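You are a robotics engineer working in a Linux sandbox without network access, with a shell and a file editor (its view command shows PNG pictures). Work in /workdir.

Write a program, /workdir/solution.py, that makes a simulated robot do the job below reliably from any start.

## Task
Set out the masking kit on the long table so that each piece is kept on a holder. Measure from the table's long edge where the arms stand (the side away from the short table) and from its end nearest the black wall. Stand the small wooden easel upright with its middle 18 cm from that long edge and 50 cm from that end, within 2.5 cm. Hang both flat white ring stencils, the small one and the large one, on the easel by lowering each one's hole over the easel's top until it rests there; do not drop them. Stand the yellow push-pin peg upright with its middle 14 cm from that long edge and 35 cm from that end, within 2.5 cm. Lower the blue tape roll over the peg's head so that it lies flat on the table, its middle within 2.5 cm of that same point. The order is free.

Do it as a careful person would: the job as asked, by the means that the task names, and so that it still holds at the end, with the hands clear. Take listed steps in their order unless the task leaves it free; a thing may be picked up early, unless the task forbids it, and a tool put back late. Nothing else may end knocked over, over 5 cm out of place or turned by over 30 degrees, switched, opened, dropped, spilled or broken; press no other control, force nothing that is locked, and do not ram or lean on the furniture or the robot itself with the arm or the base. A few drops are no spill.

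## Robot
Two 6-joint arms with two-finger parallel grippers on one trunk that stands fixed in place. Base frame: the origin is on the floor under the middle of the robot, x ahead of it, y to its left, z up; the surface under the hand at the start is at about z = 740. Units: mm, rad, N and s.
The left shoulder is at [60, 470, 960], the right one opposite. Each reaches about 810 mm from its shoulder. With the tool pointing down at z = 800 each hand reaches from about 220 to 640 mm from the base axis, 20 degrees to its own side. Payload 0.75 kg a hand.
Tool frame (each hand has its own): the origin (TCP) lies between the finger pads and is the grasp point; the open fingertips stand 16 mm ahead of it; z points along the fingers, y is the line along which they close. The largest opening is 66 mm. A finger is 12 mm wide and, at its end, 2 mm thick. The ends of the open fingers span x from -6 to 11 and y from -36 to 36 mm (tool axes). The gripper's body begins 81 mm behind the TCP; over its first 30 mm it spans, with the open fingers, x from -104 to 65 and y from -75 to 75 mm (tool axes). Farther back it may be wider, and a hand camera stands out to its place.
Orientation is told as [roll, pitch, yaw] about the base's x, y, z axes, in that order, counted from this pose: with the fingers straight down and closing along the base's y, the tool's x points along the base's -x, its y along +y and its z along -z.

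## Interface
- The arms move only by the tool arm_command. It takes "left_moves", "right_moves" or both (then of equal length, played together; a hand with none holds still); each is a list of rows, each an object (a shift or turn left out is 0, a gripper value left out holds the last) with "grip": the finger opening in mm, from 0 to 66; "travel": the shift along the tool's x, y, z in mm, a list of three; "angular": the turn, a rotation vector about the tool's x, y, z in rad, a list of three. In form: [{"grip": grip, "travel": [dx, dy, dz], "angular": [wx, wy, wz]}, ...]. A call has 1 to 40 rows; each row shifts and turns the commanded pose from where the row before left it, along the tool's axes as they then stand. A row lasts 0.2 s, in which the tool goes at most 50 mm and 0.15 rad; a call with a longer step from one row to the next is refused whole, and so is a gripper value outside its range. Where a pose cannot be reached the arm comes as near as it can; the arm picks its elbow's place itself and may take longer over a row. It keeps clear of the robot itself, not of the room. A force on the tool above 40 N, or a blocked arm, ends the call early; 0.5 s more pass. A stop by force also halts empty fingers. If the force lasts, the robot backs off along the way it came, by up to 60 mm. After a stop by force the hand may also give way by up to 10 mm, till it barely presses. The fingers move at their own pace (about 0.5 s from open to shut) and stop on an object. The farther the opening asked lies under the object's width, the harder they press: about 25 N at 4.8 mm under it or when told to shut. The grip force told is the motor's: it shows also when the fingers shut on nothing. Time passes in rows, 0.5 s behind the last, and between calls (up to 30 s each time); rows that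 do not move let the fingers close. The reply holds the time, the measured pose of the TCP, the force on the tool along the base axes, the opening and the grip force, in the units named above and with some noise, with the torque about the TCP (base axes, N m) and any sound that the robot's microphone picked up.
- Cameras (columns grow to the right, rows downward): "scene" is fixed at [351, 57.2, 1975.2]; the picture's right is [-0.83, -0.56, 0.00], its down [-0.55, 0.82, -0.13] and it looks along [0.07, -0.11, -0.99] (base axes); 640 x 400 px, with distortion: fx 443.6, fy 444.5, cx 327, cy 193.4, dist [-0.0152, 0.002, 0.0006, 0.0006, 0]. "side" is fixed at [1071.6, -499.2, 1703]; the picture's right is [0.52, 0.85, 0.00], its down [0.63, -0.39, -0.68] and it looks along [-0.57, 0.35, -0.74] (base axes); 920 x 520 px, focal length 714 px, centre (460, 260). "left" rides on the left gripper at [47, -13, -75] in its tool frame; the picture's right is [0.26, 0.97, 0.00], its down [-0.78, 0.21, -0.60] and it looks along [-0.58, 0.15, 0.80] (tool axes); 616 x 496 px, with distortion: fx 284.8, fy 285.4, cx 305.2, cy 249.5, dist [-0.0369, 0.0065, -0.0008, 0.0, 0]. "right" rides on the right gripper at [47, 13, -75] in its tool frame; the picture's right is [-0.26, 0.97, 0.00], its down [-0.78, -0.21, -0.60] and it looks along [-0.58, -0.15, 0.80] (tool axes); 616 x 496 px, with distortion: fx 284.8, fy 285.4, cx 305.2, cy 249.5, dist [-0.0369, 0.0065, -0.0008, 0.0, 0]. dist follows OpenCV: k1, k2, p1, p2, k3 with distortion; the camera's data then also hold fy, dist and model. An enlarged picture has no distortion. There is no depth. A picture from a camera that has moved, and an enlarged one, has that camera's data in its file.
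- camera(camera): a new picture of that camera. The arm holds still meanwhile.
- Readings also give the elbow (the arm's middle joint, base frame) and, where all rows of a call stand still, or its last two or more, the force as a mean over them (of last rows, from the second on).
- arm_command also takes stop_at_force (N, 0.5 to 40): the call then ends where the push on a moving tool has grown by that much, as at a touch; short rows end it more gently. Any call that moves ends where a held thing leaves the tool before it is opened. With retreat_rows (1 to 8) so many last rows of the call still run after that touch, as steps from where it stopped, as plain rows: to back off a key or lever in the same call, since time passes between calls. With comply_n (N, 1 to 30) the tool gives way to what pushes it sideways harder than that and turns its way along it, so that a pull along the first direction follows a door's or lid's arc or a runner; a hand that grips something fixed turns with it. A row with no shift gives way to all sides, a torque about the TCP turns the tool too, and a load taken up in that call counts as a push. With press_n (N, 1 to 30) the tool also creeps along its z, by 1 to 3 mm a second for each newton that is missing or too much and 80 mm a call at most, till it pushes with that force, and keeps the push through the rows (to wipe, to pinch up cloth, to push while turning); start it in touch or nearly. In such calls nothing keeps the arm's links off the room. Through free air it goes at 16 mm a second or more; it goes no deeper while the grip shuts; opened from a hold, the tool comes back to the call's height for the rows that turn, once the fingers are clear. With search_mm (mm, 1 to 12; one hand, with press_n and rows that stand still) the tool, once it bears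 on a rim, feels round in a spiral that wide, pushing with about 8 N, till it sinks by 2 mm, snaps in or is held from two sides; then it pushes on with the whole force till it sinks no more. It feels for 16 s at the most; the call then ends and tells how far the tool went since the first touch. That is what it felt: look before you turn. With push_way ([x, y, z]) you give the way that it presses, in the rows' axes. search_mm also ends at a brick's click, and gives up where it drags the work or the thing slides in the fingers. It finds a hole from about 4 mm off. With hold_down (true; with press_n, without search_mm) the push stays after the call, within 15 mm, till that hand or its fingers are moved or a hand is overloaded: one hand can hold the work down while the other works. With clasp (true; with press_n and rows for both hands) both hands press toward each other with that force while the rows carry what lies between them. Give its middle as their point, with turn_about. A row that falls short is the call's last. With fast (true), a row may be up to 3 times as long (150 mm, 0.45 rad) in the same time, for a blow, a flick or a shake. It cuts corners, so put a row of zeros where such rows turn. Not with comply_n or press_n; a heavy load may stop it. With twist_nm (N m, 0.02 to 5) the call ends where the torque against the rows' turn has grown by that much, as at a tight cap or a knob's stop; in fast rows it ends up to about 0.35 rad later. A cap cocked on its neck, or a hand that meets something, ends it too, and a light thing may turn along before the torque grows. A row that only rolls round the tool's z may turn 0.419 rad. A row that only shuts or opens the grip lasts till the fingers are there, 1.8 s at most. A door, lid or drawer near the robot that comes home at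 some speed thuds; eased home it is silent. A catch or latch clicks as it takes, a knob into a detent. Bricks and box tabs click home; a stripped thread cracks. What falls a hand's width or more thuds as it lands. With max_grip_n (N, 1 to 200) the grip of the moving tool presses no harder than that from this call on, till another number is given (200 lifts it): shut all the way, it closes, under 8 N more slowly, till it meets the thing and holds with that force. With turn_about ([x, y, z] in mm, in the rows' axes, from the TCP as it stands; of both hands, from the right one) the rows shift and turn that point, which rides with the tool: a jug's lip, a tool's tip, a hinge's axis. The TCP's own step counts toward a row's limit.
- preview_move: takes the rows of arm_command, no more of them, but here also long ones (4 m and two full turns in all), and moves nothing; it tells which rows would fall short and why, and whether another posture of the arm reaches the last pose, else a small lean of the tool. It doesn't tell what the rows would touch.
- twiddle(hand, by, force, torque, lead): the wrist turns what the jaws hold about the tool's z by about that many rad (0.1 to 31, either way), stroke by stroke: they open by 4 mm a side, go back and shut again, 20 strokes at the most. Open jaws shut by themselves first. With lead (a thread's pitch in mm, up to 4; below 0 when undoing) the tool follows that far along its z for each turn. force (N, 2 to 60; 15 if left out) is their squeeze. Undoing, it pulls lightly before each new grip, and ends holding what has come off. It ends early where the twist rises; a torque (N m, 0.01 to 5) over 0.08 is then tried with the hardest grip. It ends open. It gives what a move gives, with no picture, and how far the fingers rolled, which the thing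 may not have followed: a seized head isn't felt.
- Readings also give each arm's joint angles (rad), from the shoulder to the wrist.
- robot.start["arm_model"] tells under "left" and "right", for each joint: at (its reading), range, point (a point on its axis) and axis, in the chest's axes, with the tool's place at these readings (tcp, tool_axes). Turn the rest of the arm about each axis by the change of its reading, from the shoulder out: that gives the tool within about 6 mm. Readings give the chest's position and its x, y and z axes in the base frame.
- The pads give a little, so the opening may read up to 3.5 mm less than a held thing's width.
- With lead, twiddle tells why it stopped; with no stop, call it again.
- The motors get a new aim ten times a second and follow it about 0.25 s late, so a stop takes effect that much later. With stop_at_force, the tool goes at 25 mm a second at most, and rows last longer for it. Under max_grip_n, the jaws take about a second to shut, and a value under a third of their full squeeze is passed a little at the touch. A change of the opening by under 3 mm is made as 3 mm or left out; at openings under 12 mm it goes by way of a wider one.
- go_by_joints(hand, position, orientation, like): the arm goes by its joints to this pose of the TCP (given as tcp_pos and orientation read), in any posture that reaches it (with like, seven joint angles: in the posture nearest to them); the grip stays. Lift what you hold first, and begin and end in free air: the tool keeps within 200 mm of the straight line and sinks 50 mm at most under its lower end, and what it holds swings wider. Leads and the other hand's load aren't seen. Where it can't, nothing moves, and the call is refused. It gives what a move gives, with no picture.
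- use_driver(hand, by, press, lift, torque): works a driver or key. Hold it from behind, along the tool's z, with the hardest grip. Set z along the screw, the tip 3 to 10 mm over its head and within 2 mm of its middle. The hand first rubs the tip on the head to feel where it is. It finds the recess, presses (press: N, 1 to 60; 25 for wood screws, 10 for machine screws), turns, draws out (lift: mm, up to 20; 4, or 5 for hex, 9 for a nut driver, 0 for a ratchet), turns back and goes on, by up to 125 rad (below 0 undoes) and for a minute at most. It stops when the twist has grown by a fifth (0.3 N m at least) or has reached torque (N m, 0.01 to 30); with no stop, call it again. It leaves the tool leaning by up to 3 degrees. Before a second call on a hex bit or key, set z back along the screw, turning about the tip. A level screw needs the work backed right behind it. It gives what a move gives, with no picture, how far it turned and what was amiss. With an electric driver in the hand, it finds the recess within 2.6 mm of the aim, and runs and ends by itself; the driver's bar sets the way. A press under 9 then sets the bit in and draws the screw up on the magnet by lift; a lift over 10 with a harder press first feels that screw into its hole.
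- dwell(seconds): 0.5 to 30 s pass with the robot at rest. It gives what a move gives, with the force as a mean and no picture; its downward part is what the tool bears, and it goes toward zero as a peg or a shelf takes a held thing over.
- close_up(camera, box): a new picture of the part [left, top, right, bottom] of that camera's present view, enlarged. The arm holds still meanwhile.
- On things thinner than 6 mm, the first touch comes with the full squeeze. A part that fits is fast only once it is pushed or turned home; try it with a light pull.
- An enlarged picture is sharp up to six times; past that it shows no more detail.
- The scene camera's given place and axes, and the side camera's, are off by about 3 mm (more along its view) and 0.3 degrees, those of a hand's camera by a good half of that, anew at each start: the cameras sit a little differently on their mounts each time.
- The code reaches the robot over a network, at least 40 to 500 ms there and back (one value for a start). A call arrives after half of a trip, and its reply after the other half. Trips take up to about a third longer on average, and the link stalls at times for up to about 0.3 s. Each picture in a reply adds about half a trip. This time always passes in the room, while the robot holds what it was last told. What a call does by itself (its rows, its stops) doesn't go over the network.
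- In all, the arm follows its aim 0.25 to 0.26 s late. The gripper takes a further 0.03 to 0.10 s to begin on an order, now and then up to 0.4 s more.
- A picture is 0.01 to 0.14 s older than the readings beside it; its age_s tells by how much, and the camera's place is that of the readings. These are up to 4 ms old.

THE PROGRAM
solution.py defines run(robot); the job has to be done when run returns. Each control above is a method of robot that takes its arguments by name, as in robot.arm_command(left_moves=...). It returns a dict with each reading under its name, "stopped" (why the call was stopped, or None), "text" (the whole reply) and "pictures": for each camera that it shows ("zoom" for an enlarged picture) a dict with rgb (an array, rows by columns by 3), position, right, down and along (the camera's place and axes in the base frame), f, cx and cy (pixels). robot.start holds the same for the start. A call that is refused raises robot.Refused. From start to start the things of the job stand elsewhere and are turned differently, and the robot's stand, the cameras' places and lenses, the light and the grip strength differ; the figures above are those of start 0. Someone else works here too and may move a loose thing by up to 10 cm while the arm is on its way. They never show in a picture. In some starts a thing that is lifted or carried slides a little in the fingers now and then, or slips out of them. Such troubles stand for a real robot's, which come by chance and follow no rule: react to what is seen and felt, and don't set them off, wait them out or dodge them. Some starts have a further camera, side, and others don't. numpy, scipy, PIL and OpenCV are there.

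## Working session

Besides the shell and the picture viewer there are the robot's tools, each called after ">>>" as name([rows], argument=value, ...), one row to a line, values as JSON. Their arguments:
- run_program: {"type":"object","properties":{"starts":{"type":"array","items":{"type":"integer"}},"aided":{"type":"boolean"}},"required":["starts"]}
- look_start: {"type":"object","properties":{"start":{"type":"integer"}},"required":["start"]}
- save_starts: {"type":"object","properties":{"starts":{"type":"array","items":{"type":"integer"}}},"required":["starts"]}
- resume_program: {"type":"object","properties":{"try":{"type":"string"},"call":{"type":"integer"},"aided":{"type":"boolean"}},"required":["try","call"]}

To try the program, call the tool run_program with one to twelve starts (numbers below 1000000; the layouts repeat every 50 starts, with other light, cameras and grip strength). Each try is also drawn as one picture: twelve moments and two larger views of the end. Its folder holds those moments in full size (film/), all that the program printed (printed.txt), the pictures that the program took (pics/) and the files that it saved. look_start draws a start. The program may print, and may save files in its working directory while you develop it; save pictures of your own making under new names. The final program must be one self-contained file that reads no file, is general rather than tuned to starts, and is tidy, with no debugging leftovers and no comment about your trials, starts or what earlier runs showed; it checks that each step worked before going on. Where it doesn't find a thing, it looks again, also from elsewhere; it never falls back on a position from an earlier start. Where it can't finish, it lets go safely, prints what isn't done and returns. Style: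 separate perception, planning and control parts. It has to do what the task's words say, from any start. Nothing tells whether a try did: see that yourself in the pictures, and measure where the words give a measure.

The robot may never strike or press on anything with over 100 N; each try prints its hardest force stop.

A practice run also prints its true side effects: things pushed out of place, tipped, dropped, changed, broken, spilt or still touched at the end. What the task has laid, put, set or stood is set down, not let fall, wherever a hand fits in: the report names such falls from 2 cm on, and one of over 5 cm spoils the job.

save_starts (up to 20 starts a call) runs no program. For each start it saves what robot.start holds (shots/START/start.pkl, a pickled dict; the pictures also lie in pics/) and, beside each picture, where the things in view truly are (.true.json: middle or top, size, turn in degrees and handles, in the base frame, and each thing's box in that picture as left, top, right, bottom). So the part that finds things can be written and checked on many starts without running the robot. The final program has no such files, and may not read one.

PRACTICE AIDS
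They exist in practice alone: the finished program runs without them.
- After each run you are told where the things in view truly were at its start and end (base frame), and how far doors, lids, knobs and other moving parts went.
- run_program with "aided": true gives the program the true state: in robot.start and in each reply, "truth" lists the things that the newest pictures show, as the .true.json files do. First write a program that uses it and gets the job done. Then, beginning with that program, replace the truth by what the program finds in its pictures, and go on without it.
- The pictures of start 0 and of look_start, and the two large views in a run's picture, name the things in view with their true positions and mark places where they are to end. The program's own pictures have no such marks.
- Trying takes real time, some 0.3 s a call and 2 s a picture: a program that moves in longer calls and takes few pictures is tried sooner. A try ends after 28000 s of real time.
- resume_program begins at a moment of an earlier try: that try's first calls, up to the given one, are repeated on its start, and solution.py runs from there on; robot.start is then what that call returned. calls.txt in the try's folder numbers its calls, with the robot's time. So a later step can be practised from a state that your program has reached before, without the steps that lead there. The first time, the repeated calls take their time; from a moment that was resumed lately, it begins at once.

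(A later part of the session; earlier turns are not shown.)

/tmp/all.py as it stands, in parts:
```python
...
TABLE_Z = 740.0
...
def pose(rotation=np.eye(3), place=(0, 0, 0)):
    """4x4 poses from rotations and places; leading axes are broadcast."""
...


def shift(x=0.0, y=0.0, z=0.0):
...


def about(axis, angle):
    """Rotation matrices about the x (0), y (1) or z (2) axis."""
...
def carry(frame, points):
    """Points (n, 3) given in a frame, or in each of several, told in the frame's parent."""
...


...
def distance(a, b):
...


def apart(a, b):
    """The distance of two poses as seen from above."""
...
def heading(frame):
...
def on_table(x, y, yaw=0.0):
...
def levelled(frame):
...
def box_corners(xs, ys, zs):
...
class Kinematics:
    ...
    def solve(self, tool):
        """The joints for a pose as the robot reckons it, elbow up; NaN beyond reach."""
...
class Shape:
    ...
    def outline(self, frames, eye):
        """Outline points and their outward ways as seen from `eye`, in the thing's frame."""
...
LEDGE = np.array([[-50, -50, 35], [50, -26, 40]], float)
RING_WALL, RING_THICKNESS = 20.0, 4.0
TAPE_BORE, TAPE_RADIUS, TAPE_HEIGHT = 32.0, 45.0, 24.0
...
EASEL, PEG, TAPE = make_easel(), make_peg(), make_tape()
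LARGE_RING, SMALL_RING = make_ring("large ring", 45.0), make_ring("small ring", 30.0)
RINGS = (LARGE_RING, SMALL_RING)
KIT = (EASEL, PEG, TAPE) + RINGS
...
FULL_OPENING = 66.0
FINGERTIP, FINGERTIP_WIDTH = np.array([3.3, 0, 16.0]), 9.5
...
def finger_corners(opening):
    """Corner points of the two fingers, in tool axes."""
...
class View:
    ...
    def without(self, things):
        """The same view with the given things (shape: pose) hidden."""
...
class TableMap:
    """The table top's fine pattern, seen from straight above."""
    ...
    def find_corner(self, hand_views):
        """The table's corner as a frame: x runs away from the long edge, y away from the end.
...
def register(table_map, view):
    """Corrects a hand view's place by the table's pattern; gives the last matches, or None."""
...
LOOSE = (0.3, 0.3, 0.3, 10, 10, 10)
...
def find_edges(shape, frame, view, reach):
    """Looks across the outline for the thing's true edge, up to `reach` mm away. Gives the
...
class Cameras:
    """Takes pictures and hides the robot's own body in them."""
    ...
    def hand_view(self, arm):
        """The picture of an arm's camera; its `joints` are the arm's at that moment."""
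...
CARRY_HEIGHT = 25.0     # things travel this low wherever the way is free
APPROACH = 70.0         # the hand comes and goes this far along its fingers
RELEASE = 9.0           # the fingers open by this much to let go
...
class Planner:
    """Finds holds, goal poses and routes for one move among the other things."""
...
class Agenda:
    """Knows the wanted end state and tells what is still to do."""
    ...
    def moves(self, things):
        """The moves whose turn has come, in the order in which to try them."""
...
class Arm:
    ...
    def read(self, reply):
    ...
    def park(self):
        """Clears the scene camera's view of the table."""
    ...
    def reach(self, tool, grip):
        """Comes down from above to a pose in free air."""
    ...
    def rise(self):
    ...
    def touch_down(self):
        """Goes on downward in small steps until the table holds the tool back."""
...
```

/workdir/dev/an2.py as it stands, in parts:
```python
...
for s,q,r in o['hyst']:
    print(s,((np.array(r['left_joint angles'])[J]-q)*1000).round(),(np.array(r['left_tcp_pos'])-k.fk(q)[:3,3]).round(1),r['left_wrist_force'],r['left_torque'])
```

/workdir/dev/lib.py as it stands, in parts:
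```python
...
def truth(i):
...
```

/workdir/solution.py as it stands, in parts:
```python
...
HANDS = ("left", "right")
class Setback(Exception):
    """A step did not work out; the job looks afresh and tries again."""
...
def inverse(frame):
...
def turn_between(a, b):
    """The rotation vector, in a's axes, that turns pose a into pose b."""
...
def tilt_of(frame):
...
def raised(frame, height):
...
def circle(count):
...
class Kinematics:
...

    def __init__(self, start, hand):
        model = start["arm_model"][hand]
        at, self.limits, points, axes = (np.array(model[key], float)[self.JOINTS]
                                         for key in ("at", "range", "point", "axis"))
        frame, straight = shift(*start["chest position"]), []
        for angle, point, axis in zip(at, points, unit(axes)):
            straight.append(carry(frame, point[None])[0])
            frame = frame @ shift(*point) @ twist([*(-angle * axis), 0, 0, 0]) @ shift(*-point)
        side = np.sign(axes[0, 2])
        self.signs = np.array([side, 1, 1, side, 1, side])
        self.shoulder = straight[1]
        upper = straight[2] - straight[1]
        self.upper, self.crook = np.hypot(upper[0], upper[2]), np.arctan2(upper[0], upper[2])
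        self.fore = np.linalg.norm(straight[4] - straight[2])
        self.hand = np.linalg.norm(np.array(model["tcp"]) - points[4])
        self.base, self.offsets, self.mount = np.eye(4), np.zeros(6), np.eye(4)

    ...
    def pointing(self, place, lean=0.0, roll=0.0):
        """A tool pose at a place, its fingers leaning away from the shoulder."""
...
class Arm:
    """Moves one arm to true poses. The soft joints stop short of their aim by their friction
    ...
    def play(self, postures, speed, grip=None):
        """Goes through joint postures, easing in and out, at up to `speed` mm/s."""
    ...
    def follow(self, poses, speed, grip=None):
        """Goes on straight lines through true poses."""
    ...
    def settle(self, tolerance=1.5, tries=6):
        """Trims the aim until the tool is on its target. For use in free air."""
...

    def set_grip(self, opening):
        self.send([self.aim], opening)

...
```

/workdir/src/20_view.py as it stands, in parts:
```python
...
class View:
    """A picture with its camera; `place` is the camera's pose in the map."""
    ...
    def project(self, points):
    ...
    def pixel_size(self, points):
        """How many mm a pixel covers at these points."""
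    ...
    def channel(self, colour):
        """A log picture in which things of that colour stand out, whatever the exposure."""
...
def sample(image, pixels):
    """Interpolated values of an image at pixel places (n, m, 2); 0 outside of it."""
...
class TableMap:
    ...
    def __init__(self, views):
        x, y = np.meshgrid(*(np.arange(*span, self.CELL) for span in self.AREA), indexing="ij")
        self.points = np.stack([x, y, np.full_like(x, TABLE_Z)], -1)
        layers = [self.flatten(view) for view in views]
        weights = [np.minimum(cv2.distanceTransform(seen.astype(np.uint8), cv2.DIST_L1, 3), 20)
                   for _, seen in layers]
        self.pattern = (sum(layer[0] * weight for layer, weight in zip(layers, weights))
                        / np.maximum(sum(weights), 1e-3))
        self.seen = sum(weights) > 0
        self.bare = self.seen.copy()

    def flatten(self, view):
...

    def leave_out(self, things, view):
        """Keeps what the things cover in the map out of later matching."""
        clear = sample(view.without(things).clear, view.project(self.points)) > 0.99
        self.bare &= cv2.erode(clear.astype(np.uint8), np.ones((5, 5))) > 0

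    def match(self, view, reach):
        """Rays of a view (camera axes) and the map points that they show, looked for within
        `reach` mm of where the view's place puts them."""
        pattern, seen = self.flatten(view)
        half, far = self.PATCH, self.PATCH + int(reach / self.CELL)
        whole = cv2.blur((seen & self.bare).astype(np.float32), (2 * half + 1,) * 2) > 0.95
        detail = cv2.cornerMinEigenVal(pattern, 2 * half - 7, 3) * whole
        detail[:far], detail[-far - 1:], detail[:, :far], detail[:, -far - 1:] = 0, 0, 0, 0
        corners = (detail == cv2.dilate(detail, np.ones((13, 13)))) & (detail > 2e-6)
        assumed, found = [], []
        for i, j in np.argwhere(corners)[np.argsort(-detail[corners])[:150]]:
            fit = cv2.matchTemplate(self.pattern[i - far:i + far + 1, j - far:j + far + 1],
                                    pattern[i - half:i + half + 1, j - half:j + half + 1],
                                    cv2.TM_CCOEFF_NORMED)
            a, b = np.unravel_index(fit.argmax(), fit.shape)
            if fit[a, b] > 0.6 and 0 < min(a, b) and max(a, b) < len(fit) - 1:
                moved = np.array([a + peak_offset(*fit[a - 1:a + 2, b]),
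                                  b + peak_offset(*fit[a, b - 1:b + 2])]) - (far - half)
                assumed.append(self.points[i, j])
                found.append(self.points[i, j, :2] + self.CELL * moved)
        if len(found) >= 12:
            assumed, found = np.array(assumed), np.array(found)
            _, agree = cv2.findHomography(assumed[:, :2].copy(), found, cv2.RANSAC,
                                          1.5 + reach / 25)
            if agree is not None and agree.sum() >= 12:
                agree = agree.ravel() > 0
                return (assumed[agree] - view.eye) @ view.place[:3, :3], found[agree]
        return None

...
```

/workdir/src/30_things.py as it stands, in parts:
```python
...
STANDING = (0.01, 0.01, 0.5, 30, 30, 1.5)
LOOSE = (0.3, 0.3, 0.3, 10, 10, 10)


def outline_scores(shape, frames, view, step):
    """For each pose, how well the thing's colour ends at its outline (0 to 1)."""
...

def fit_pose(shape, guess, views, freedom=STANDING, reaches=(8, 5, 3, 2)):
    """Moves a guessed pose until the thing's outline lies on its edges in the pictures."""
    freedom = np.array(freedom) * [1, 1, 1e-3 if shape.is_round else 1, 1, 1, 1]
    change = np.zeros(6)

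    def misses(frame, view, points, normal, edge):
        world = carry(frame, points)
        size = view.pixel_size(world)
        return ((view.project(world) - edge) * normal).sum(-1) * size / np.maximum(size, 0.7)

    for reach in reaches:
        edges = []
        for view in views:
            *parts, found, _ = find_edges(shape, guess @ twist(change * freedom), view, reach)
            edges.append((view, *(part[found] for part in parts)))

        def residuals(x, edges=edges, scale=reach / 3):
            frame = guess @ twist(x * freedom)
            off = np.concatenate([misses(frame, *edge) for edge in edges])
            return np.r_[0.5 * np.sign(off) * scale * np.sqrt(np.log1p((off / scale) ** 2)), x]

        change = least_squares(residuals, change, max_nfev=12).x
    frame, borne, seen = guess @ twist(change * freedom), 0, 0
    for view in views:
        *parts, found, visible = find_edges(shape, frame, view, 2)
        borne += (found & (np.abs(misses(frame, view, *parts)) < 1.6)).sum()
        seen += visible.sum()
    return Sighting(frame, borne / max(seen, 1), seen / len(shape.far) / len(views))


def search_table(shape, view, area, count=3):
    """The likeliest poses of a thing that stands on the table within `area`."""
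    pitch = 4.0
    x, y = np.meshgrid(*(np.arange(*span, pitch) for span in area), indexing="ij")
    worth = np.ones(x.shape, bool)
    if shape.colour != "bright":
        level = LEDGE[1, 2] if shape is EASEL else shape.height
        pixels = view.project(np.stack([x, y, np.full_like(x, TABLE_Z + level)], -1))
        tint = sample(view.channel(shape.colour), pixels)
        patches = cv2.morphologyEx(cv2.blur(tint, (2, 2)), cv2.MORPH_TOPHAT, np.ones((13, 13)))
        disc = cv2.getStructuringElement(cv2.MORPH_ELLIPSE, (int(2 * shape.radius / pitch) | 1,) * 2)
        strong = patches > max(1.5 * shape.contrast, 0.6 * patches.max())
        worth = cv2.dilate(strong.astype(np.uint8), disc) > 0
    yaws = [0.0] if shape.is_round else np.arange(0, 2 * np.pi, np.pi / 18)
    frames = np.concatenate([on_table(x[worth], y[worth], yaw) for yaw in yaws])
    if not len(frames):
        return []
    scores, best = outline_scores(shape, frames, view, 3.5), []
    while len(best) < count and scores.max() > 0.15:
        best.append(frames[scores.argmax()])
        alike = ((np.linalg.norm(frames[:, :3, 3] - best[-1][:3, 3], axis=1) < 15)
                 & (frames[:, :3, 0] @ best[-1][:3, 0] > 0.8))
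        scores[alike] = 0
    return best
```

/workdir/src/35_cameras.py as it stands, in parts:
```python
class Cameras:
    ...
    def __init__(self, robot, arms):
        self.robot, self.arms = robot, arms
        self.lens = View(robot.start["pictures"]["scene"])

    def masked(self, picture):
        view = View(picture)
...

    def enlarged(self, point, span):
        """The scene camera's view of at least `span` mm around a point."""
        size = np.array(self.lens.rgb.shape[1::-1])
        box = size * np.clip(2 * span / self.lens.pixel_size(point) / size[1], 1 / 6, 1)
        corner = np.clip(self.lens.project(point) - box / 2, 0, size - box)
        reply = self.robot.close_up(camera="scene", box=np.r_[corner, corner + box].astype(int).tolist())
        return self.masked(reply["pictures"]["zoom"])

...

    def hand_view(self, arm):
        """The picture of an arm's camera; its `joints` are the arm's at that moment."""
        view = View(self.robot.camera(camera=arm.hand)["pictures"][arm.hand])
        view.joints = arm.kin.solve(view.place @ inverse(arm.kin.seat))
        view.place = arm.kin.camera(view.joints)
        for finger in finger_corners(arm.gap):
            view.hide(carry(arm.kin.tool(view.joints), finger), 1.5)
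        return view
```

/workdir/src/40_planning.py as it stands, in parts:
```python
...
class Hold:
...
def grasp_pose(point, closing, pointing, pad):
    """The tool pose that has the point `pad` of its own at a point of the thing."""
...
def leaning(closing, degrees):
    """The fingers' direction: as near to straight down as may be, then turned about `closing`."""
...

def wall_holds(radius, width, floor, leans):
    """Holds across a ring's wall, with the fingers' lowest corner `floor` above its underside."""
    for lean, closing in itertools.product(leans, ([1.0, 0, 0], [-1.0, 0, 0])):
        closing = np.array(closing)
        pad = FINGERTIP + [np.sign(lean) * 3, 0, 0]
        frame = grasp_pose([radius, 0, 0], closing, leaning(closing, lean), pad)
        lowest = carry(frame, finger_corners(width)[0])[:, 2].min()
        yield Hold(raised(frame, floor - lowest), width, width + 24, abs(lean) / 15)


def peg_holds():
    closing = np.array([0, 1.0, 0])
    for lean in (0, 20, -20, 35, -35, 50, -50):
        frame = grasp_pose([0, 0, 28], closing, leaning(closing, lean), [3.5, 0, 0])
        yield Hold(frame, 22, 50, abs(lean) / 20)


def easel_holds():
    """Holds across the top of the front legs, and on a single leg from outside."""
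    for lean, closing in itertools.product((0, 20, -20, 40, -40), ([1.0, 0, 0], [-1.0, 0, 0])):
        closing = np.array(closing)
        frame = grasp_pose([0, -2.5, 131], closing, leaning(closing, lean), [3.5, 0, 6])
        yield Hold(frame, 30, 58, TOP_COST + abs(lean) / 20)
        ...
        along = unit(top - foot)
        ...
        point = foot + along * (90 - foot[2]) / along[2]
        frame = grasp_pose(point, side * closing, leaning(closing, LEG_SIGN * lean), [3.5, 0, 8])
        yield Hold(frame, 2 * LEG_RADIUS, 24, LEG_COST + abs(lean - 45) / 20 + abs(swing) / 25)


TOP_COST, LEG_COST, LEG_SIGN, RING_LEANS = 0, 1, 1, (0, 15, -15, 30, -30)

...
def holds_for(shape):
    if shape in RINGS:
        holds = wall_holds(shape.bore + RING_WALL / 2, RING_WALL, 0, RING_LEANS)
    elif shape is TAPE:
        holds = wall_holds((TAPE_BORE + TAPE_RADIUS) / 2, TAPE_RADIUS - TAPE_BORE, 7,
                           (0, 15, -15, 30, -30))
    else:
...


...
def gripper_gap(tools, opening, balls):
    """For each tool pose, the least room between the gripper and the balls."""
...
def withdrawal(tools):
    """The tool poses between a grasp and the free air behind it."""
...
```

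```bash
cd /workdir; python - <<'EOF'
p='/workdir/src/40_planning.py';s=open(p).read()
a=s.index("def wall_holds");b=s.index("def peg_holds")
s=s[:a]+'''def wall_holds(inner, outer, floor, top, leans):
    """Holds across a ring's wall, with the fingers' lowest corner `floor` above its underside."""
    width = outer - inner
    for lean, closing in itertools.product(leans, ([1.0, 0, 0], [-1.0, 0, 0])):
        closing = np.array(closing)
        frame = grasp_pose(np.zeros(3), closing, leaning(closing, lean), np.zeros(3))
        finger = carry(frame, finger_corners(width)[0])
        finger = np.linspace(finger[:8], np.roll(finger[:8], 4, 0), 20).reshape(-1, 3)
        lowest = finger[:, 2].min()
        along = finger[finger[:, 2] - lowest < top - floor, 1]
        frame = shift(inner + width / 2, -(along.min() + along.max()) / 2, floor - lowest) @ frame
        yield Hold(frame, width, width + 22, abs(lean) / 15)


'''+s[b:]
s=s.replace("wall_holds(shape.bore + RING_WALL / 2, RING_WALL, 0, RING_LEANS)","wall_holds(shape.bore, shape.bore + RING_WALL, 0, RING_THICKNESS, RING_LEANS)")
s=s.replace('''wall_holds((TAPE_BORE + TAPE_RADIUS) / 2, TAPE_RADIUS - TAPE_BORE, 7,
                           (0, 15, -15, 30, -30))''','''wall_holds(TAPE_BORE, TAPE_RADIUS, 7, TAPE_HEIGHT, (0, 15, -15, 30, -30))''')
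s=s.replace("LEG_SIGN * lean","lean").replace("TOP_COST, LEG_COST, LEG_SIGN, RING_LEANS = 0, 1, 1, ","TOP_COST, LEG_COST, RING_LEANS = 0, 1, ")
open(p,'w').write(s)
EOF
python - <<'EOF'
exec(open('/workdir/dev/lib.py').read())
for s in (TAPE,SMALL_RING):
  for h in holds_for(s)[::2]:
    print(s.name,h.width,round(h.cost,1),h.frame[:3,3],h.frame[:3,2].round(2),gripper_gap(withdrawal(h.frame),h.opening,s.balls).min().round(1),carry(h.frame,FINGERTIP[None]))
EOF
python dev/t_plan.py 0 1 2 3 4 5
```

```text
tape roll 13.0 0.0 [38.5 -4.  23. ] [ 0.  0. -1.] 5.8 [[38.5 -0.7  7. ]]
tape roll 13.0 1.0 [38.5 -3.8 23. ] [ 0.   0.3 -1. ] 5.8 [[38.5  3.6  8.4]]
tape roll 13.0 1.0 [38.5 -3.7 24.7] [ 0.  -0.3 -1. ] 5.8 [[38.5 -4.7  8.3]]
tape roll 13.0 2.0 [38.5 -5.1 21.9] [ 0.   0.5 -0.9] 3.9 [[38.5  5.8  9.7]]
tape roll 13.0 2.0 [38.5 -1.2 25.1] [ 0.  -0.5 -0.9] 4.9 [[38.5 -6.3  9.6]]
small ring 20.0 0.0 [40.  -3.4 16. ] [ 0.  0. -1.] 7.3 [[40.  -0.1  0. ]]
small ring 20.0 1.0 [40.  -6.3 16. ] [ 0.   0.3 -1. ] 6.7 [[40.   1.1  1.4]]
small ring 20.0 1.0 [40.  -0.2 17.7] [ 0.  -0.3 -1. ] 7.0 [[40.  -1.2  1.3]]
small ring 20.0 2.0 [40.  -4.5 14.9] [ 0.   0.5 -0.9] 6.7 [[40.   6.4  2.7]]
small ring 20.0 2.0 [40.  -1.4 18.1] [ 0.  -0.5 -0.9] 6.7 [[40.  -6.5  2.6]]
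start 0
  easel      left  w   8 hc1.2 pick0.0 put0.0 lean 50/50 tilt 0 z 0 hmax 25 n18 yaw 120 [ 0.4  0.8  1.3  1.1  0.8 -1.7] [ 0.6  0.7  1.6  1.1  1.  -2. ] 0.3s
  peg        right w  22 hc0.0 pick0.7 put0.0 lean 0/0 tilt 0 z 0 hmax 25 n36 yaw 0 [0.2 1.  0.9 0.  1.2 1.4] [0.9 0.7 1.5 0.  0.9 0.9] 0.3s
  tape roll  right w  13 hc0.0 pick0.0 put0.5 lean 0/0 tilt 0 z 0 hmax 48 n28 yaw 15 [ 0.3  0.7  1.6  0.   0.9 -1.5] [ 0.8  0.8  1.3  0.   1.  -1. ] 0.6s
  large ring left  w  20 hc0.0 pick0.0 put3.7 lean 0/24 tilt 24 z 44 hmax 163 n40 yaw 165 [ 0.9  0.4  2.2 -0.   0.6  0.9] [ 1.1  0.6  1.7 -0.6  0.6 -0.3] 1.7s
  small ring left  w  20 hc1.0 pick0.0 put2.3 lean 15/22 tilt 16 z 82 hmax 163 n22 yaw 30 [ 0.9  0.6  1.9  0.4  0.6 -1.2] [ 0.7  0.8  1.2  0.4  1.  -0.5] 2.3s
   undone []
start 1
  easel      left  w   8 hc1.5 pick0.0 put0.0 lean 35/35 tilt 0 z 0 hmax 25 n16 yaw -150 [ 0.6  0.7  1.3 -0.2  0.5  0.2] [ 0.9  0.7  1.4 -0.6  0.6  1. ] 0.2s
  peg        right w  22 hc0.0 pick0.0 put0.0 lean 0/0 tilt 0 z 0 hmax 25 n20 yaw -165 [ 0.4  0.9  1.2  0.   1.1 -2.4] [ 0.7  0.9  1.1  0.   1.1 -2.7] 0.2s
  tape roll  right w  13 hc0.0 pick0.0 put0.5 lean 0/0 tilt 0 z 0 hmax 48 n30 yaw 165 [0.4 0.5 2.  0.  0.7 0.2] [ 0.8  0.8  1.3  0.   1.  -0.5] 0.4s
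  large ring left  w  20 hc2.0 pick0.0 put2.9 lean 30/31 tilt 8 z 43 hmax 163 n30 yaw -120 [ 0.9  0.6  1.9 -0.8  0.7 -1. ] [ 1.   0.9  1.1 -0.5  0.8 -2.4] 1.4s
  small ring left  w  20 hc0.0 pick0.0 put2.0 lean 0/16 tilt 16 z 82 hmax 163 n23 yaw 120 [ 0.8  0.6  1.7 -0.   0.8  0.8] [0.7 0.7 1.2 0.1 0.9 1.2] 1.6s
   undone []
start 2
  easel      left  w  30 hc0.0 pick0.0 put0.0 lean 0/0 tilt 0 z 0 hmax 25 n14 yaw -90 [ 0.6  0.5  1.5 -0.   1.2 -2.2] [ 0.8  0.6  1.3 -0.   1.3 -2.3] 0.3s
  peg        right w  22 hc1.8 pick1.1 put0.0 lean 35/35 tilt 0 z 0 hmax 25 n20 yaw -90 [0.7 1.  1.  0.4 0.6 2.6] [0.8 0.7 1.8 1.1 0.5 1.4] 0.3s
  tape roll  right w  13 hc0.0 pick0.0 put0.5 lean 0/0 tilt 0 z 0 hmax 48 n14 yaw 120 [1.1 0.6 1.7 0.  0.8 0.9] [1.  0.9 1.2 0.  1.1 0.5] 0.7s
  large ring left  w  20 hc0.0 pick0.0 put3.7 lean 0/24 tilt 24 z 44 hmax 163 n30 yaw 45 [ 0.6  0.4  2.2 -0.   0.5 -1.4] [ 0.6  0.9  1.2  0.4  1.2 -0.4] 2.1s
  small ring left  w  20 hc0.0 pick0.0 put1.8 lean 0/16 tilt 16 z 81 hmax 163 n43 yaw 180 [ 1.   0.6  1.9 -0.   0.7  1.3] [ 1.   0.5  1.6 -0.3  0.8 -0.4] 2.4s
   undone []
start 3
  easel      right w   8 hc2.2 pick0.0 put0.0 lean 50/50 tilt 0 z 0 hmax 25 n14 yaw -150 [ 1.   0.8  1.3 -1.1  0.7 -1.3] [ 1.2  0.9  1.3 -1.1  0.8 -1.3] 0.2s
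  peg        right w  22 hc0.0 pick0.0 put0.0 lean 0/0 tilt 0 z 0 hmax 25 n20 yaw 0 [0.5 0.5 1.8 0.  0.8 0.5] [0.8 0.8 1.3 0.  1.  0.8] 0.2s
  tape roll  right w  13 hc0.0 pick0.0 put0.5 lean 0/0 tilt 0 z 0 hmax 48 n30 yaw 120 [ 0.3  0.7  1.6  0.   0.9 -0.2] [0.9 0.8 1.3 0.  1.  0.3] 0.4s
  large ring left  w  20 hc2.0 pick0.0 put2.2 lean 30/31 tilt 8 z 41 hmax 163 n30 yaw -105 [ 0.9  0.6  1.8 -0.6  1.  -0.8] [ 1.1  1.   1.  -0.6  0.9 -2.1] 1.6s
  small ring left  w  20 hc0.0 pick0.0 put2.0 lean 0/16 tilt 16 z 82 hmax 163 n23 yaw 120 [ 0.9  0.6  1.9 -0.   0.7  0.9] [0.8 0.6 1.5 0.1 0.8 1.2] 1.9s
   undone []
start 4
  easel      left  w  30 hc1.0 pick0.0 put0.0 lean 20/20 tilt 0 z 0 hmax 25 n22 yaw 60 [ 0.6  0.4  1.8 -0.3  0.7  0.7] [ 0.9  0.7  1.2 -0.1  0.9  0.4] 0.2s
  peg        right w  22 hc1.8 pick2.3 put0.0 lean 35/35 tilt 0 z 0 hmax 25 n20 yaw 90 [ 0.7  1.1  0.9  0.2  0.6 -0.3] [ 0.6  0.7  1.7  1.   0.6 -1.8] 0.2s
  tape roll  right w  13 hc0.0 pick0.0 put0.5 lean 0/0 tilt 0 z 0 hmax 48 n26 yaw 120 [0.5 0.5 2.  0.  0.7 0.9] [0.9 0.8 1.3 0.  1.  0.3] 0.4s
  large ring left  w  20 hc0.0 pick0.0 put3.7 lean 0/24 tilt 24 z 44 hmax 163 n28 yaw 105 [ 0.5  0.4  2.2 -0.   0.5 -0. ] [0.7 0.7 1.6 0.5 0.6 0.6] 1.2s
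  small ring left  w  20 hc0.0 pick0.0 put3.2 lean 0/24 tilt 24 z 83 hmax 163 n22 yaw 90 [ 0.9  0.6  1.9 -0.   0.7 -2.5] [ 0.7  0.7  1.4  0.4  0.8 -2.7] 1.7s
   undone []
start 5
  easel      right w   8 hc1.2 pick0.0 put0.0 lean 50/50 tilt 0 z 0 hmax 25 n18 yaw 165 [0.4 0.7 1.5 1.3 0.6 1.4] [0.7 0.8 1.3 1.1 0.5 1.7] 0.1s
  peg        right w  22 hc1.8 pick1.1 put0.0 lean 35/35 tilt 0 z 0 hmax 25 n34 yaw 0 [ 0.3  1.   1.  -0.2  0.5  0.3] [ 0.9  0.7  1.6 -0.9  0.6  1.6] 0.1s
  tape roll  right w  13 hc0.0 pick0.0 put0.5 lean 0/0 tilt 0 z 0 hmax 48 n22 yaw 165 [ 0.5  0.7  1.5  0.   0.9 -0.3] [ 0.8  0.8  1.3  0.   1.  -0.5] 0.3s
  large ring left  w  20 hc2.0 pick0.0 put2.5 lean 30/31 tilt 8 z 41 hmax 163 n30 yaw -150 [ 0.9  0.5  2.  -1.   0.6  2. ] [ 0.9  0.8  1.4 -0.1  0.4 -0.2] 1.1s
  small ring left  w  20 hc0.0 pick0.0 put2.9 lean 0/24 tilt 24 z 83 hmax 163 n23 yaw 75 [ 0.8  0.7  1.5 -0.   0.9 -0.3] [0.6 1.  0.9 0.4 1.2 0.2] 1.3s
   undone []
```

```bash
cd /workdir; python - <<'EOF'
p='/workdir/src/20_view.py';s=open(p).read()
a=s.index("    def leave_out");b=s.index("    def match")
s=s[:a]+s[b:]
s=s.replace("        self.bare = self.seen.copy()\n","").replace("(seen & self.bare)","(seen & self.seen)")
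open(p,'w').write(s)

p='/workdir/src/30_things.py';s=open(p).read()
s=s.replace('''LOOSE = (0.3, 0.3, 0.3, 10, 10, 10)
''','''LOOSE = (0.3, 0.3, 0.3, 10, 10, 10)
WORK_AREA = ((170, 820), (-580, 520))
''')
a=s.index("def search_table")
s=s[:a]+'''def refind(shape, guess, views, freedom=STANDING, radius=12):
    """Fits a thing's pose after a coarse search within `radius` mm of the guess."""
    steps = np.arange(-radius, radius + 1, 3.0)
    turns = pose(about(2, [0.0] if shape.is_round else np.radians([0, 6, -6, 12, -12])))
    frames = (pose(place=box_corners(steps, steps, [0]))[:, None] @ guess @ turns).reshape(-1, 4, 4)
    scores = sum(outline_scores(shape, frames, view, 3) for view in views)
    scores -= 0.002 * np.linalg.norm(frames[:, :3, 3] - guess[:3, 3], axis=1)
    return fit_pose(shape, frames[scores.argmax()], views, freedom)


def search_table(shape, view, count=3):
    """The likeliest poses of a thing that stands on the table."""
    pitch = 4.0
    x, y = np.meshgrid(*(np.arange(*span, pitch) for span in WORK_AREA), indexing="ij")
    worth = np.ones(x.shape, bool)
    if shape is EASEL:
        pixels = view.project(np.stack([x, y, np.full_like(x, TABLE_Z + LEDGE[1, 2])], -1))
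        tint = cv2.blur(sample(view.channel(shape.colour), pixels), (3, 3))
        patches = cv2.morphologyEx(tint, cv2.MORPH_TOPHAT, np.ones((13, 13)))
        strong = (patches > shape.contrast) & (sample(view.clear, pixels) > 0.99)
        disc = cv2.getStructuringElement(cv2.MORPH_ELLIPSE, (int(2 * shape.radius / pitch) | 1,) * 2)
        worth = cv2.dilate(strong.astype(np.uint8), disc) > 0
    yaws = [0.0] if shape.is_round else np.arange(0, 2 * np.pi, np.pi / 18)
    frames = np.concatenate([on_table(x[worth], y[worth], yaw) for yaw in yaws])
    if not len(frames):
        return []
    scores, best = outline_scores(shape, frames, view, 3.5), []
    while len(best) < count and scores.max() > 0.15:
        best.append(frames[scores.argmax()])
        alike = ((np.linalg.norm(frames[:, :3, 3] - best[-1][:3, 3], axis=1) < 15)
                 & (frames[:, :3, 0] @ best[-1][:3, 0] > 0.8))
        scores[alike] = 0
    return best
'''
s=s.replace("def fit_pose(shape, guess, views, freedom=STANDING, reaches=(8, 5, 3, 2)):","def fit_pose(shape, guess, views, freedom=STANDING, reaches=(6, 4, 3, 2)):")
open(p,'w').write(s)

p='/workdir/src/35_cameras.py';s=open(p).read()
a=s.index("    def enlarged");b=s.index("    def hand_view")
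s=s[:a]+'''    def enlarged(self, middle, part):
        """That part of the scene camera's view around a pixel, kept within the view."""
        box = self.size * np.clip(part, 1 / 6, 1)
        corner = np.clip(middle - box / 2, 0, self.size - box)
        reply = self.robot.close_up(camera="scene",
                                    box=np.r_[corner, corner + box].astype(int).tolist())
        return self.masked(reply["pictures"]["zoom"])

    def quarters(self):
        return [self.enlarged(self.size * corner, 0.54)
                for corner in itertools.product((0, 1), repeat=2)]

    def close_view(self, shape, frame):
        middle = frame[:3, 3] + frame[:3, 2] * shape.height / 3
        span = 2 * (shape.radius + 35) / self.lens.pixel_size(middle)
        return self.enlarged(self.lens.project(middle), span / self.size[1])

'''+s[b:]
s=s.replace('''        self.lens = View(robot.start["pictures"]["scene"])
''','''        self.lens = View(robot.start["pictures"]["scene"])
        self.size = np.array(self.lens.rgb.shape[1::-1])
''')
open(p,'w').write(s)
EOF
cat > dev/t_scene.py <<'EOF'
exec(open('/workdir/dev/lib.py').read())
for i in range(30):
    s=pickle.load(open(f'/workdir/shots/{i}/start.pkl','rb'));v=View(s['pictures']['scene']);T=truth(i);line=f'{i:2d}';t0=time.time()
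    for sh in (EASEL,PEG,TAPE):
        c=search_table(sh,v);f=[fit_pose(sh,g,[v]) for g in c]
        if not f: line+=' | none';continue
        k=int(np.argmax([x.support for x in f]));b=f[k];d=b.frame[:2,3]-T[sh]['centre'][:2]
        oth=max([x.support for x in f if distance(x.frame,b.frame)>10],default=0)
        line+=f' | {k} {b.support:.2f}/{oth:.2f} {d[0]:3.0f} {d[1]:3.0f}'
        if sh is EASEL: line+=f' {(np.degrees(heading(b.frame))-T[sh]["yaw"]+180)%360-180:4.0f}'
    print(line,round(time.time()-t0,1))
EOF
python dev/t_scene.py
```

```text
 0 | 0 0.79/0.46   8  -7    0 | 0 0.62/0.23   7  -9 | 0 0.97/0.00   6 -11 11.1
 1 | 0 0.81/0.40  -8  14   -1 | 0 1.00/0.25  -7  14 | 0 1.00/0.11  -8  13 10.5
 2 | 0 0.84/0.25   5  -7   -0 | 0 0.75/0.00   8  -5 | 0 1.00/0.00   9  -8 11.3
 3 | 0 0.85/0.41   0   1   -2 | 2 0.53/0.00   1  -5 | 0 1.00/0.17   3  -0 12.2
 4 | 0 0.85/0.38   1  -1   -2 | 0 1.00/0.00  -1  -2 | 0 1.00/0.00  -2  -3 15.0
 5 | 0 0.73/0.49   2  -0   -3 | 0 0.62/0.23   4   0 | 0 0.99/0.20   3  -2 13.3
 6 | 0 0.73/0.44   1  -3    0 | 0 1.00/0.00  -0  -2 | 0 1.00/0.00   2  -1 13.1
 7 | 0 0.82/0.43  -1  -3    1 | 0 0.55/0.23  -1  -1 | 0 1.00/0.17  -5  -1 12.4
 8 | 0 0.86/0.44   2  -2   -1 | 0 0.68/0.00   3   2 | 0 0.65/0.16   3   0 13.5
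 9 | 0 0.71/0.44   1  -9    0 | 0 0.82/0.28   1  -9 | 0 1.00/0.18   2  -9 12.1
10 | 0 0.73/0.45  -0   4    1 | 0 0.88/0.28  -2   3 | 0 1.00/0.23   0   5 10.2
11 | 0 0.82/0.39  -1  -0    1 | 0 0.60/0.00  -1   4 | 0 0.96/0.00  -1   3 9.1
12 | 0 0.71/0.37 -10  -3    0 | 0 0.68/0.00  -8  -3 | 0 1.00/0.00 -10  -5 11.1
13 | 0 0.74/0.42   1  -4   -0 | 0 1.00/0.00   5  -4 | 0 1.00/0.00   5  -4 9.8
14 | 0 0.74/0.44  -3  -9   -1 | 0 0.62/0.15   0  -8 | 0 0.98/0.00  -1 -10 11.1
15 | 0 0.84/0.34   5   2   -1 | 0 0.55/0.20   6   1 | 0 1.00/0.00   5   0 11.0
16 | 0 0.87/0.49   2   3    1 | 0 0.78/0.30  -2   6 | 0 0.96/0.19  -1   6 12.6
17 | 0 0.82/0.44   2   4   -0 | 0 1.00/0.00   2   3 | 0 1.00/0.00   4   3 16.6
18 | 0 0.76/0.47   4   5   -1 | 0 1.00/0.25   3   3 | 0 0.96/0.17   4   2 15.8
19 | 0 0.81/0.39   6   6   -0 | 0 1.00/0.00   4   8 | 0 1.00/0.00   5   8 14.0
20 | 0 0.79/0.44   5   5   -1 | 0 0.50/0.33   9   9 | 0 0.90/0.00   8   8 14.0
21 | 0 0.73/0.30 -10   3   -2 | 0 0.53/0.25  -8   2 | 0 1.00/0.16  -9  -0 14.8
22 | 0 0.76/0.47  -1  -0   -0 | 0 0.65/0.00   3   2 | 0 0.98/0.00  -0  -1 12.5
23 | 0 0.81/0.45   2  -4   -2 | 0 0.75/0.00   0  -6 | 0 1.00/0.19   0  -5 13.2
24 | 0 0.77/0.42  -7  -3   -0 | 0 1.00/0.00  -6  -5 | 0 1.00/0.00  -5  -5 15.0
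25 | 0 0.83/0.23  -3   8   -1 | 0 0.75/0.20  -4   6 | 0 1.00/0.11  -4   7 15.1
26 | 0 0.70/0.46  -2  -4    0 | 0 0.57/0.00  -2  -2 | 0 0.96/0.21  -4  -2 14.1
27 | 0 0.70/0.37  -1   3   -1 | 0 1.00/0.00  -1   2 | 0 0.98/0.08   1   5 13.4
28 | 0 0.71/0.34  -0   7   -0 | 0 1.00/0.00   1   4 | 0 0.99/0.00   1   3 11.1
29 | 0 0.72/0.35  -3  -3   -0 | 0 0.70/0.00  -1  -5 | 0 1.00/0.00  -2  -5 15.5
```

```bash
cd /workdir; cat > src/60_job.py <<'EOF'


# ======================================================================================
# The job
# ======================================================================================

class Job:
    """Surveys the table, makes the next move, and repeats until nothing is left to do."""

    MAX_MOVES = 16
    # Where a hand looks at the table from: x, y to its own side, lean, roll.
    LOOKOUTS = ((330, 540, 0, -1.0), (320, 400, 0, 0), (380, 280, 0, 0), (480, 200, 0.25, 1.6),
                (520, 60, 0.6, 2.7), (420, 40, 0.2, -1.5), (330, 150, -0.1, -0.6),
                (520, 260, 0.5, -2.7))

    def __init__(self, robot):
        self.arms = [Arm(robot, hand) for hand in HANDS]
        self.cameras = Cameras(robot, self.arms)
        self.agenda, self.expected, self.things = None, {}, {}

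    def tour(self):
        """Each hand in turn looks at the table from all its lookouts."""
        for arm in self.arms:
            side = np.sign(arm.kin.shoulder[1])
            for x, y, lean, roll in self.LOOKOUTS:
                tool = arm.kin.pointing([x, side * y, TABLE_Z + 220], lean, side * roll)
                arm.play([arm.kin.solve(tool)], 400, FULL_OPENING)
                yield arm, self.cameras.hand_view(arm)
            arm.park()

    def learn_table(self):
        """Maps the table, calibrates the arms in that map and finds the marks."""
        for arm in self.arms:
            arm.park()
        table_map, views, sightings = TableMap(self.cameras.quarters()), [], []
        for arm, view in self.tour():
            matches = register(table_map, view)
            if matches is not None:
                views.append(view)
                sightings.append((arm, view.joints, matches))
        errors = calibrate(self.arms, sightings)
        sightings = [sighting for sighting, error in zip(sightings, errors) if error < 3]
        if any(sum(sighting[0] is arm for sighting in sightings) < 4 for arm in self.arms):
            raise Setback("a hand camera does not match the table")
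        calibrate(self.arms, sightings)
        self.agenda = Agenda(table_map.find_corner(views))

    def confirm(self, shape, guess, others):
        """The thing's pose if an enlarged picture shows it near the guess."""
        view = self.cameras.close_view(shape, guess).without(others)
        if guess[2, 3] > TABLE_Z + 12:
            sighting = refind(shape, pose(place=guess[:3, 3]), [view], LOOSE)
        else:
            sighting = refind(shape, levelled(guess), [view])
        return sighting.frame if sighting.support > 0.55 and sighting.visible > 0.15 else None

    def survey(self):
        """Finds all things with the arms out of the way, those that may cover others first."""
        for arm in self.arms:
            arm.park()
        self.things, overview = {}, None
        for shape in reversed(KIT):
            frame = None
            if shape in self.expected:
                frame = self.confirm(shape, self.expected[shape], self.things)
            if frame is None:
                overview = overview or self.cameras.overview()
                guesses = search_table(shape, overview.without(self.things))
                frames = (self.confirm(shape, guess, self.things) for guess in guesses)
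                frame = next((frame for frame in frames if frame is not None), None)
            if frame is not None:
                self.things[shape] = self.expected[shape] = frame

    def others(self, shape):
        return {other: frame for other, frame in self.things.items() if other is not shape}

    def check_place(self, arm, shape, frame):
        """Looks from the hand whether a thing is still there; gives its refined pose."""
        view = self.cameras.hand_view(arm).without(self.others(shape))
        sighting = refind(shape, levelled(frame), [view], radius=6)
        if sighting.visible < 0.12:
            return frame
        if sighting.support < 0.5 or apart(sighting.frame, frame) > 8:
            raise Setback(f"the {shape.name} is no longer where it was")
        return levelled(sighting.frame) if sighting.visible > 0.3 else frame

    def pick(self, shape, plan):
        """Takes hold of a thing and lifts it a little; gives the hold as it came out."""
        arm, hold, frame = plan.arm, plan.hold, levelled(plan.start)
        arm.reach(frame @ hold.frame @ shift(z=-APPROACH), FULL_OPENING)
        for back in (30, 3 if shape in RINGS else 0):
            arm.settle()
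            frame = self.check_place(arm, shape, frame)
            arm.follow([frame @ hold.frame @ shift(z=-back)], 60, hold.opening)
        arm.settle()
        self.check_place(arm, shape, frame)
        if shape in RINGS:
            arm.touch_down()
        arm.set_grip(0)
        if abs(arm.gap - hold.width + 1.5) > 5:
            raise Setback(f"the fingers missed the {shape.name}")
        arm.follow([raised(arm.tool, CARRY_HEIGHT)], 50)
        return hold

    def check_hold(self, arm, shape, hold):
        view = self.cameras.hand_view(arm)
        tool = arm.kin.tool(view.joints)
        sighting = fit_pose(shape, tool @ inverse(hold.frame), [view], LOOSE)
        return hold

    def put(self, planner, arm, hold):
        move = planner.move
        hold = self.check_hold(arm, move.shape, hold)
        delivery = planner.delivery(arm, hold, arm.kin.tool(arm.target) @ inverse(hold.frame))
        if delivery is None:
            raise Setback(f"there is no way to carry the {move.shape.name}")
        goal, path = delivery
        arm.follow(path @ hold.frame, 150)
        arm.settle()
        hold = self.check_hold(arm, move.shape, hold)
        arm.follow([raised(goal, 12) @ hold.frame], 60)
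        arm.settle()
        hold = self.check_hold(arm, move.shape, hold)
        arm.follow([goal @ hold.frame], 30)
        arm.settle(tries=2)
        self.expected[move.shape] = goal
        arm.set_grip(hold.width + RELEASE)
        arm.follow([arm.tool @ shift(z=-APPROACH)], 60)
        arm.rise()

    def recover(self):
        for arm in self.arms:
            if not arm.parked:
                arm.set_grip(min(arm.gap + RELEASE, FULL_OPENING))
                arm.follow([arm.tool @ shift(z=-40)], 60)
                arm.rise()

    def step(self):
        """Makes the next move; tells whether there was one."""
        if self.agenda is None:
            self.learn_table()
        self.survey()
        for move in self.agenda.moves(self.things):
            planner = Planner(self.arms, self.things, move)
            plan = planner.plan()
            if plan is not None:
                self.put(planner, plan.arm, self.pick(move.shape, plan))
                return True
        return False

    def run(self):
        for _ in range(self.MAX_MOVES):
            try:
                if not self.step():
                    break
            except Setback as setback:
                print(f"Trying again: {setback}.")
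                self.recover()
        undone = self.agenda.undone(self.things) if self.agenda else KIT
        print("Not done: " + ", ".join(shape.name for shape in undone) if undone else "Done.")


def run(robot):
    Job(robot).run()
EOF
cat > dev/hooks.py <<'EOF'


# ---- development hooks (not part of the final program) ----
import pickle, time, traceback
np.set_printoptions(suppress=True, linewidth=200, precision=1)
_log = open('log.txt', 'w', buffering=1)
_state = {'n': 0, 't': 0.0, 'robot': None, 'fits': [], 'truth': []}
def LOG(*a): print(f"[{_state['t']:6.1f}]", *a, file=_log)
def _desc(f): return f"{f[:3,3]-[0,0,TABLE_Z]} yaw {np.degrees(heading(f)):.0f} tilt {np.degrees(tilt_of(f)):.1f}"
def _overlay(shape, frame, view, text, guess=None):
    pts, _ = shape.outline(frame, view.eye)
    px = view.project(carry(frame, pts))
    lo, hi = np.maximum(px.min(0) - 40, 0), np.minimum(px.max(0) + 40, view.rgb.shape[1::-1])
    c, k = (lo + hi) / 2, 400 / max(np.max(hi - lo), 60)
    M = np.array([[k, 0, 200 - k * c[0]], [0, k, 200 - k * c[1]]])
    im = view.rgb.copy(); im[view.clear < 0.5] = im[view.clear < 0.5] * 0.75 + [45, 0, 45]
    im = cv2.warpAffine(im.clip(0, 255).astype(np.uint8), M, (400, 400))
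    *_, found, vis = find_edges(shape, frame, view, 2)
    for p, f, v in zip(px, found, vis):
        cv2.circle(im, tuple(int(round(x)) for x in (p - c) * k + 200), 1, (0, 255, 0) if f else (255, 0, 0) if v else (0, 120, 255), -1)
    cv2.putText(im, text, (3, 14), 0, 0.45, (0, 0, 0), 3); cv2.putText(im, text, (3, 14), 0, 0.45, (255, 255, 0), 1)
    return im
_fit = fit_pose
def fit_pose(shape, guess, views, *a, **k):
    s = _fit(shape, guess, views, *a, **k)
    _state['n'] += 1
    LOG(f"  fit#{_state['n']} {shape.name} sup {s.support:.2f} vis {s.visible:.2f}", _desc(s.frame), 'd', s.frame[:3, 3] - guess[:3, 3], 'rot', np.degrees(turn_between(guess, s.frame)))
    for i, v in enumerate(views):
        cv2.imwrite(f"fit_{_state['n']:03d}_{i}.jpg", _overlay(shape, s.frame, v, f"#{_state['n']} {shape.name} {s.support:.2f}/{s.visible:.2f}")[..., ::-1])
    _state['fits'].append((_state['n'], shape.name, guess, s.frame, [(getattr(v, 'tag', None), v.place) for v in views]))
    return s
def _wrap(cls, name, after=None, before=None):
    f = getattr(cls, name)
    def g(self, *a, **k):
        if before: before(self, *a, **k)
        r = f(self, *a, **k)
        if after: after(self, r, *a, **k)
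        return r
    setattr(cls, name, g)
def _armlog(tag):
    def f(arm, r, *a, **k):
        w = arm.kin.tool(arm.target)
        LOG(f"  {arm.hand} {tag} at", arm.tool[:3, 3] - [0, 0, TABLE_Z], 'err', arm.tool[:3, 3] - w[:3, 3], f"{np.degrees(np.linalg.norm(turn_between(w, arm.tool))):.1f}deg gap {arm.gap} gf {arm.reply[arm.hand+'_grip_force']} F", arm.reply[arm.hand + '_wrist_force'], arm.reply.get('sound', ''))
    return f
for _n in ('follow', 'settle', 'set_grip', 'reach'): _wrap(Arm, _n, _armlog(_n))
def _read(arm, r, reply):
    _state['t'] = reply['time']
    if reply.get('stopped'): LOG('STOPPED', reply['stopped'])
    extra = [l for l in reply.get('text', '').split('\n') if l and not l.startswith(('time', 'left', 'right', 'chest'))]
    if extra and reply['time'] > 0: LOG('TEXT', extra)
_wrap(Arm, 'read', _read)
def _plan(pl, plan):
    LOG('PLAN', pl.move.shape.name, plan and (plan.arm.hand, plan.hold.width, round(plan.hold.cost, 1), f'lean {180-np.degrees(tilt_of(plan.hold.frame)):.0f}', _desc(plan.start)))
_wrap(Planner, 'plan', _plan)
_wrap(Job, 'survey', lambda j, r: LOG('SURVEY', *[f'\n      {s.name}: {_desc(f)}' for s, f in j.things.items()]))
_wrap(Job, 'learn_table', lambda j, r: LOG('CORNER', _desc(j.agenda.corner), 'base', j.arms[0].kin.base[:3, 3], [(np.degrees(a.kin.offsets), a.kin.mount[:3, 3]) for a in j.arms]))
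_wrap(Job, 'put', lambda j, r, pl, *a: LOG('PUT', pl.move.shape.name, _desc(j.expected[pl.move.shape])))
_wrap(Setback, '__init__', lambda s, r, *a: LOG('SETBACK', *a))
_cal = calibrate
def calibrate(arms, s):
    e = _cal(arms, s); LOG('CAL', np.round(e, 1).tolist(), [len(x[2][0]) for x in s]); return e
class _Spy:
    def __init__(self, robot): self._r = robot; self.start = robot.start; self.Refused = robot.Refused; self.n = 0; self.pics = []
    def __getattr__(self, name):
        f = getattr(self._r, name)
        def g(**k):
            r = f(**k); self.n += 1
            if r.get('truth'):
                tr = r['truth']; tr = tr['things'] if isinstance(tr, dict) else tr
                _state['truth'].append((self.n, tr))
                LOG('    truth', *[f"{t['name'][:6]}{t['centre']} y{t.get('yaw')} t{t.get('tilt')}" for t in tr if 'centre' in t and t['centre'][1] < 600])
            if r.get('pictures'): LOG(f'    call {self.n} picture', list(r['pictures']))
            return r
        return g
def run(robot):
    t0 = time.time(); job = Job(_Spy(robot))
    try: job.run()
    except Exception: traceback.print_exc(); LOG(traceback.format_exc())
    LOG('END real', round(time.time() - t0), 'cpu', round(time.process_time()))
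    pickle.dump({'fits': _state['fits'], 'truth': _state['truth'], 'kin': [(a.kin.base, a.kin.offsets, a.kin.mount, a.kin.seat) for a in job.arms]}, open('dbg.pkl', 'wb'))
EOF
cat > dev/build.sh <<'EOF'
#!/bin/bash
cd /workdir
if [ "$1" = final ]; then cat src/*.py > solution.py; else cat src/*.py dev/hooks.py $1 > solution.py; fi
python -m py_compile solution.py && wc -l solution.py
EOF
cat > dev/sheet.py <<'EOF'
import sys,glob,cv2,numpy as np
d=glob.glob(f'/workdir/runs/{sys.argv[1]}*')[0]
want=[]
for a in sys.argv[2:]:
    lo,_,hi=a.partition('-');want+=range(int(lo),int(hi or lo)+1)
t=[cv2.imread(f) for n in want for f in sorted(glob.glob(f'{d}/fit_{n:03d}_*.jpg'))]
while len(t)%4: t.append(t[0]*0)
cv2.imwrite('/workdir/viz/a.png',np.vstack([np.hstack(t[i:i+4]) for i in range(0,len(t),4)]))
EOF
chmod +x dev/build.sh; dev/build.sh
```

```text
1438 solution.py
```

>>> run_program(starts=[2], aided=true)

```text
start 2: the program ran to its end; ended at 852 s after 446 calls; force stops 1, the hardest at 40 N; side effects: none; picture: runs/007_start2/film.png
truly, at the start (base frame, mm): mini easel middle [447.0, 189.0, 810.0], turned -75.0 degrees; long table far end top [605.0, 55.0, 740.0], turned -90.0 degrees; circle stencil middle [260.0, 161.0, 742.0], turned 180.0 degrees; circle stencil middle [265.0, 310.0, 742.0], turned 180.0 degrees; canvas riser middle [528.0, 8.0, 755.0], turned -179.0 degrees; masking tape roll middle [280.0, -120.0, 752.0], turned -52.0 degrees
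truly, at the end (base frame, mm): mini easel middle [405.0, 93.0, 810.0], turned -88.0 degrees; long table far end top [605.0, 55.0, 740.0], turned -90.0 degrees; circle stencil middle [262.0, 163.0, 742.0], turned 175.0 degrees; circle stencil middle [404.0, 92.0, 776.0], turned -110.0 degrees; canvas riser middle [368.0, -63.0, 755.0], turned -149.0 degrees; masking tape roll middle [370.0, -69.0, 752.0], turned -79.0 degrees
Trying again: the easel is no longer where it was.
Trying again: the easel is no longer where it was.
Trying again: the easel is no longer where it was.
Trying again: the easel is no longer where it was.
Trying again: the easel is no longer where it was.
Trying again: the easel is no longer where it was.
Trying again: the easel is no longer where it was.
Trying again: the easel is no longer where it was.
Trying again: the easel is no longer where it was.
Trying again: the easel is no longer where it was.
Trying again: the easel is no longer where it was.
Trying again: the left arm stopped: stopped in row 1 (left hand): the force on the tool passed its limit at 40 N (the readings are from after the stop); the commanded pose is now the measured one.
Not done: small ring
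```

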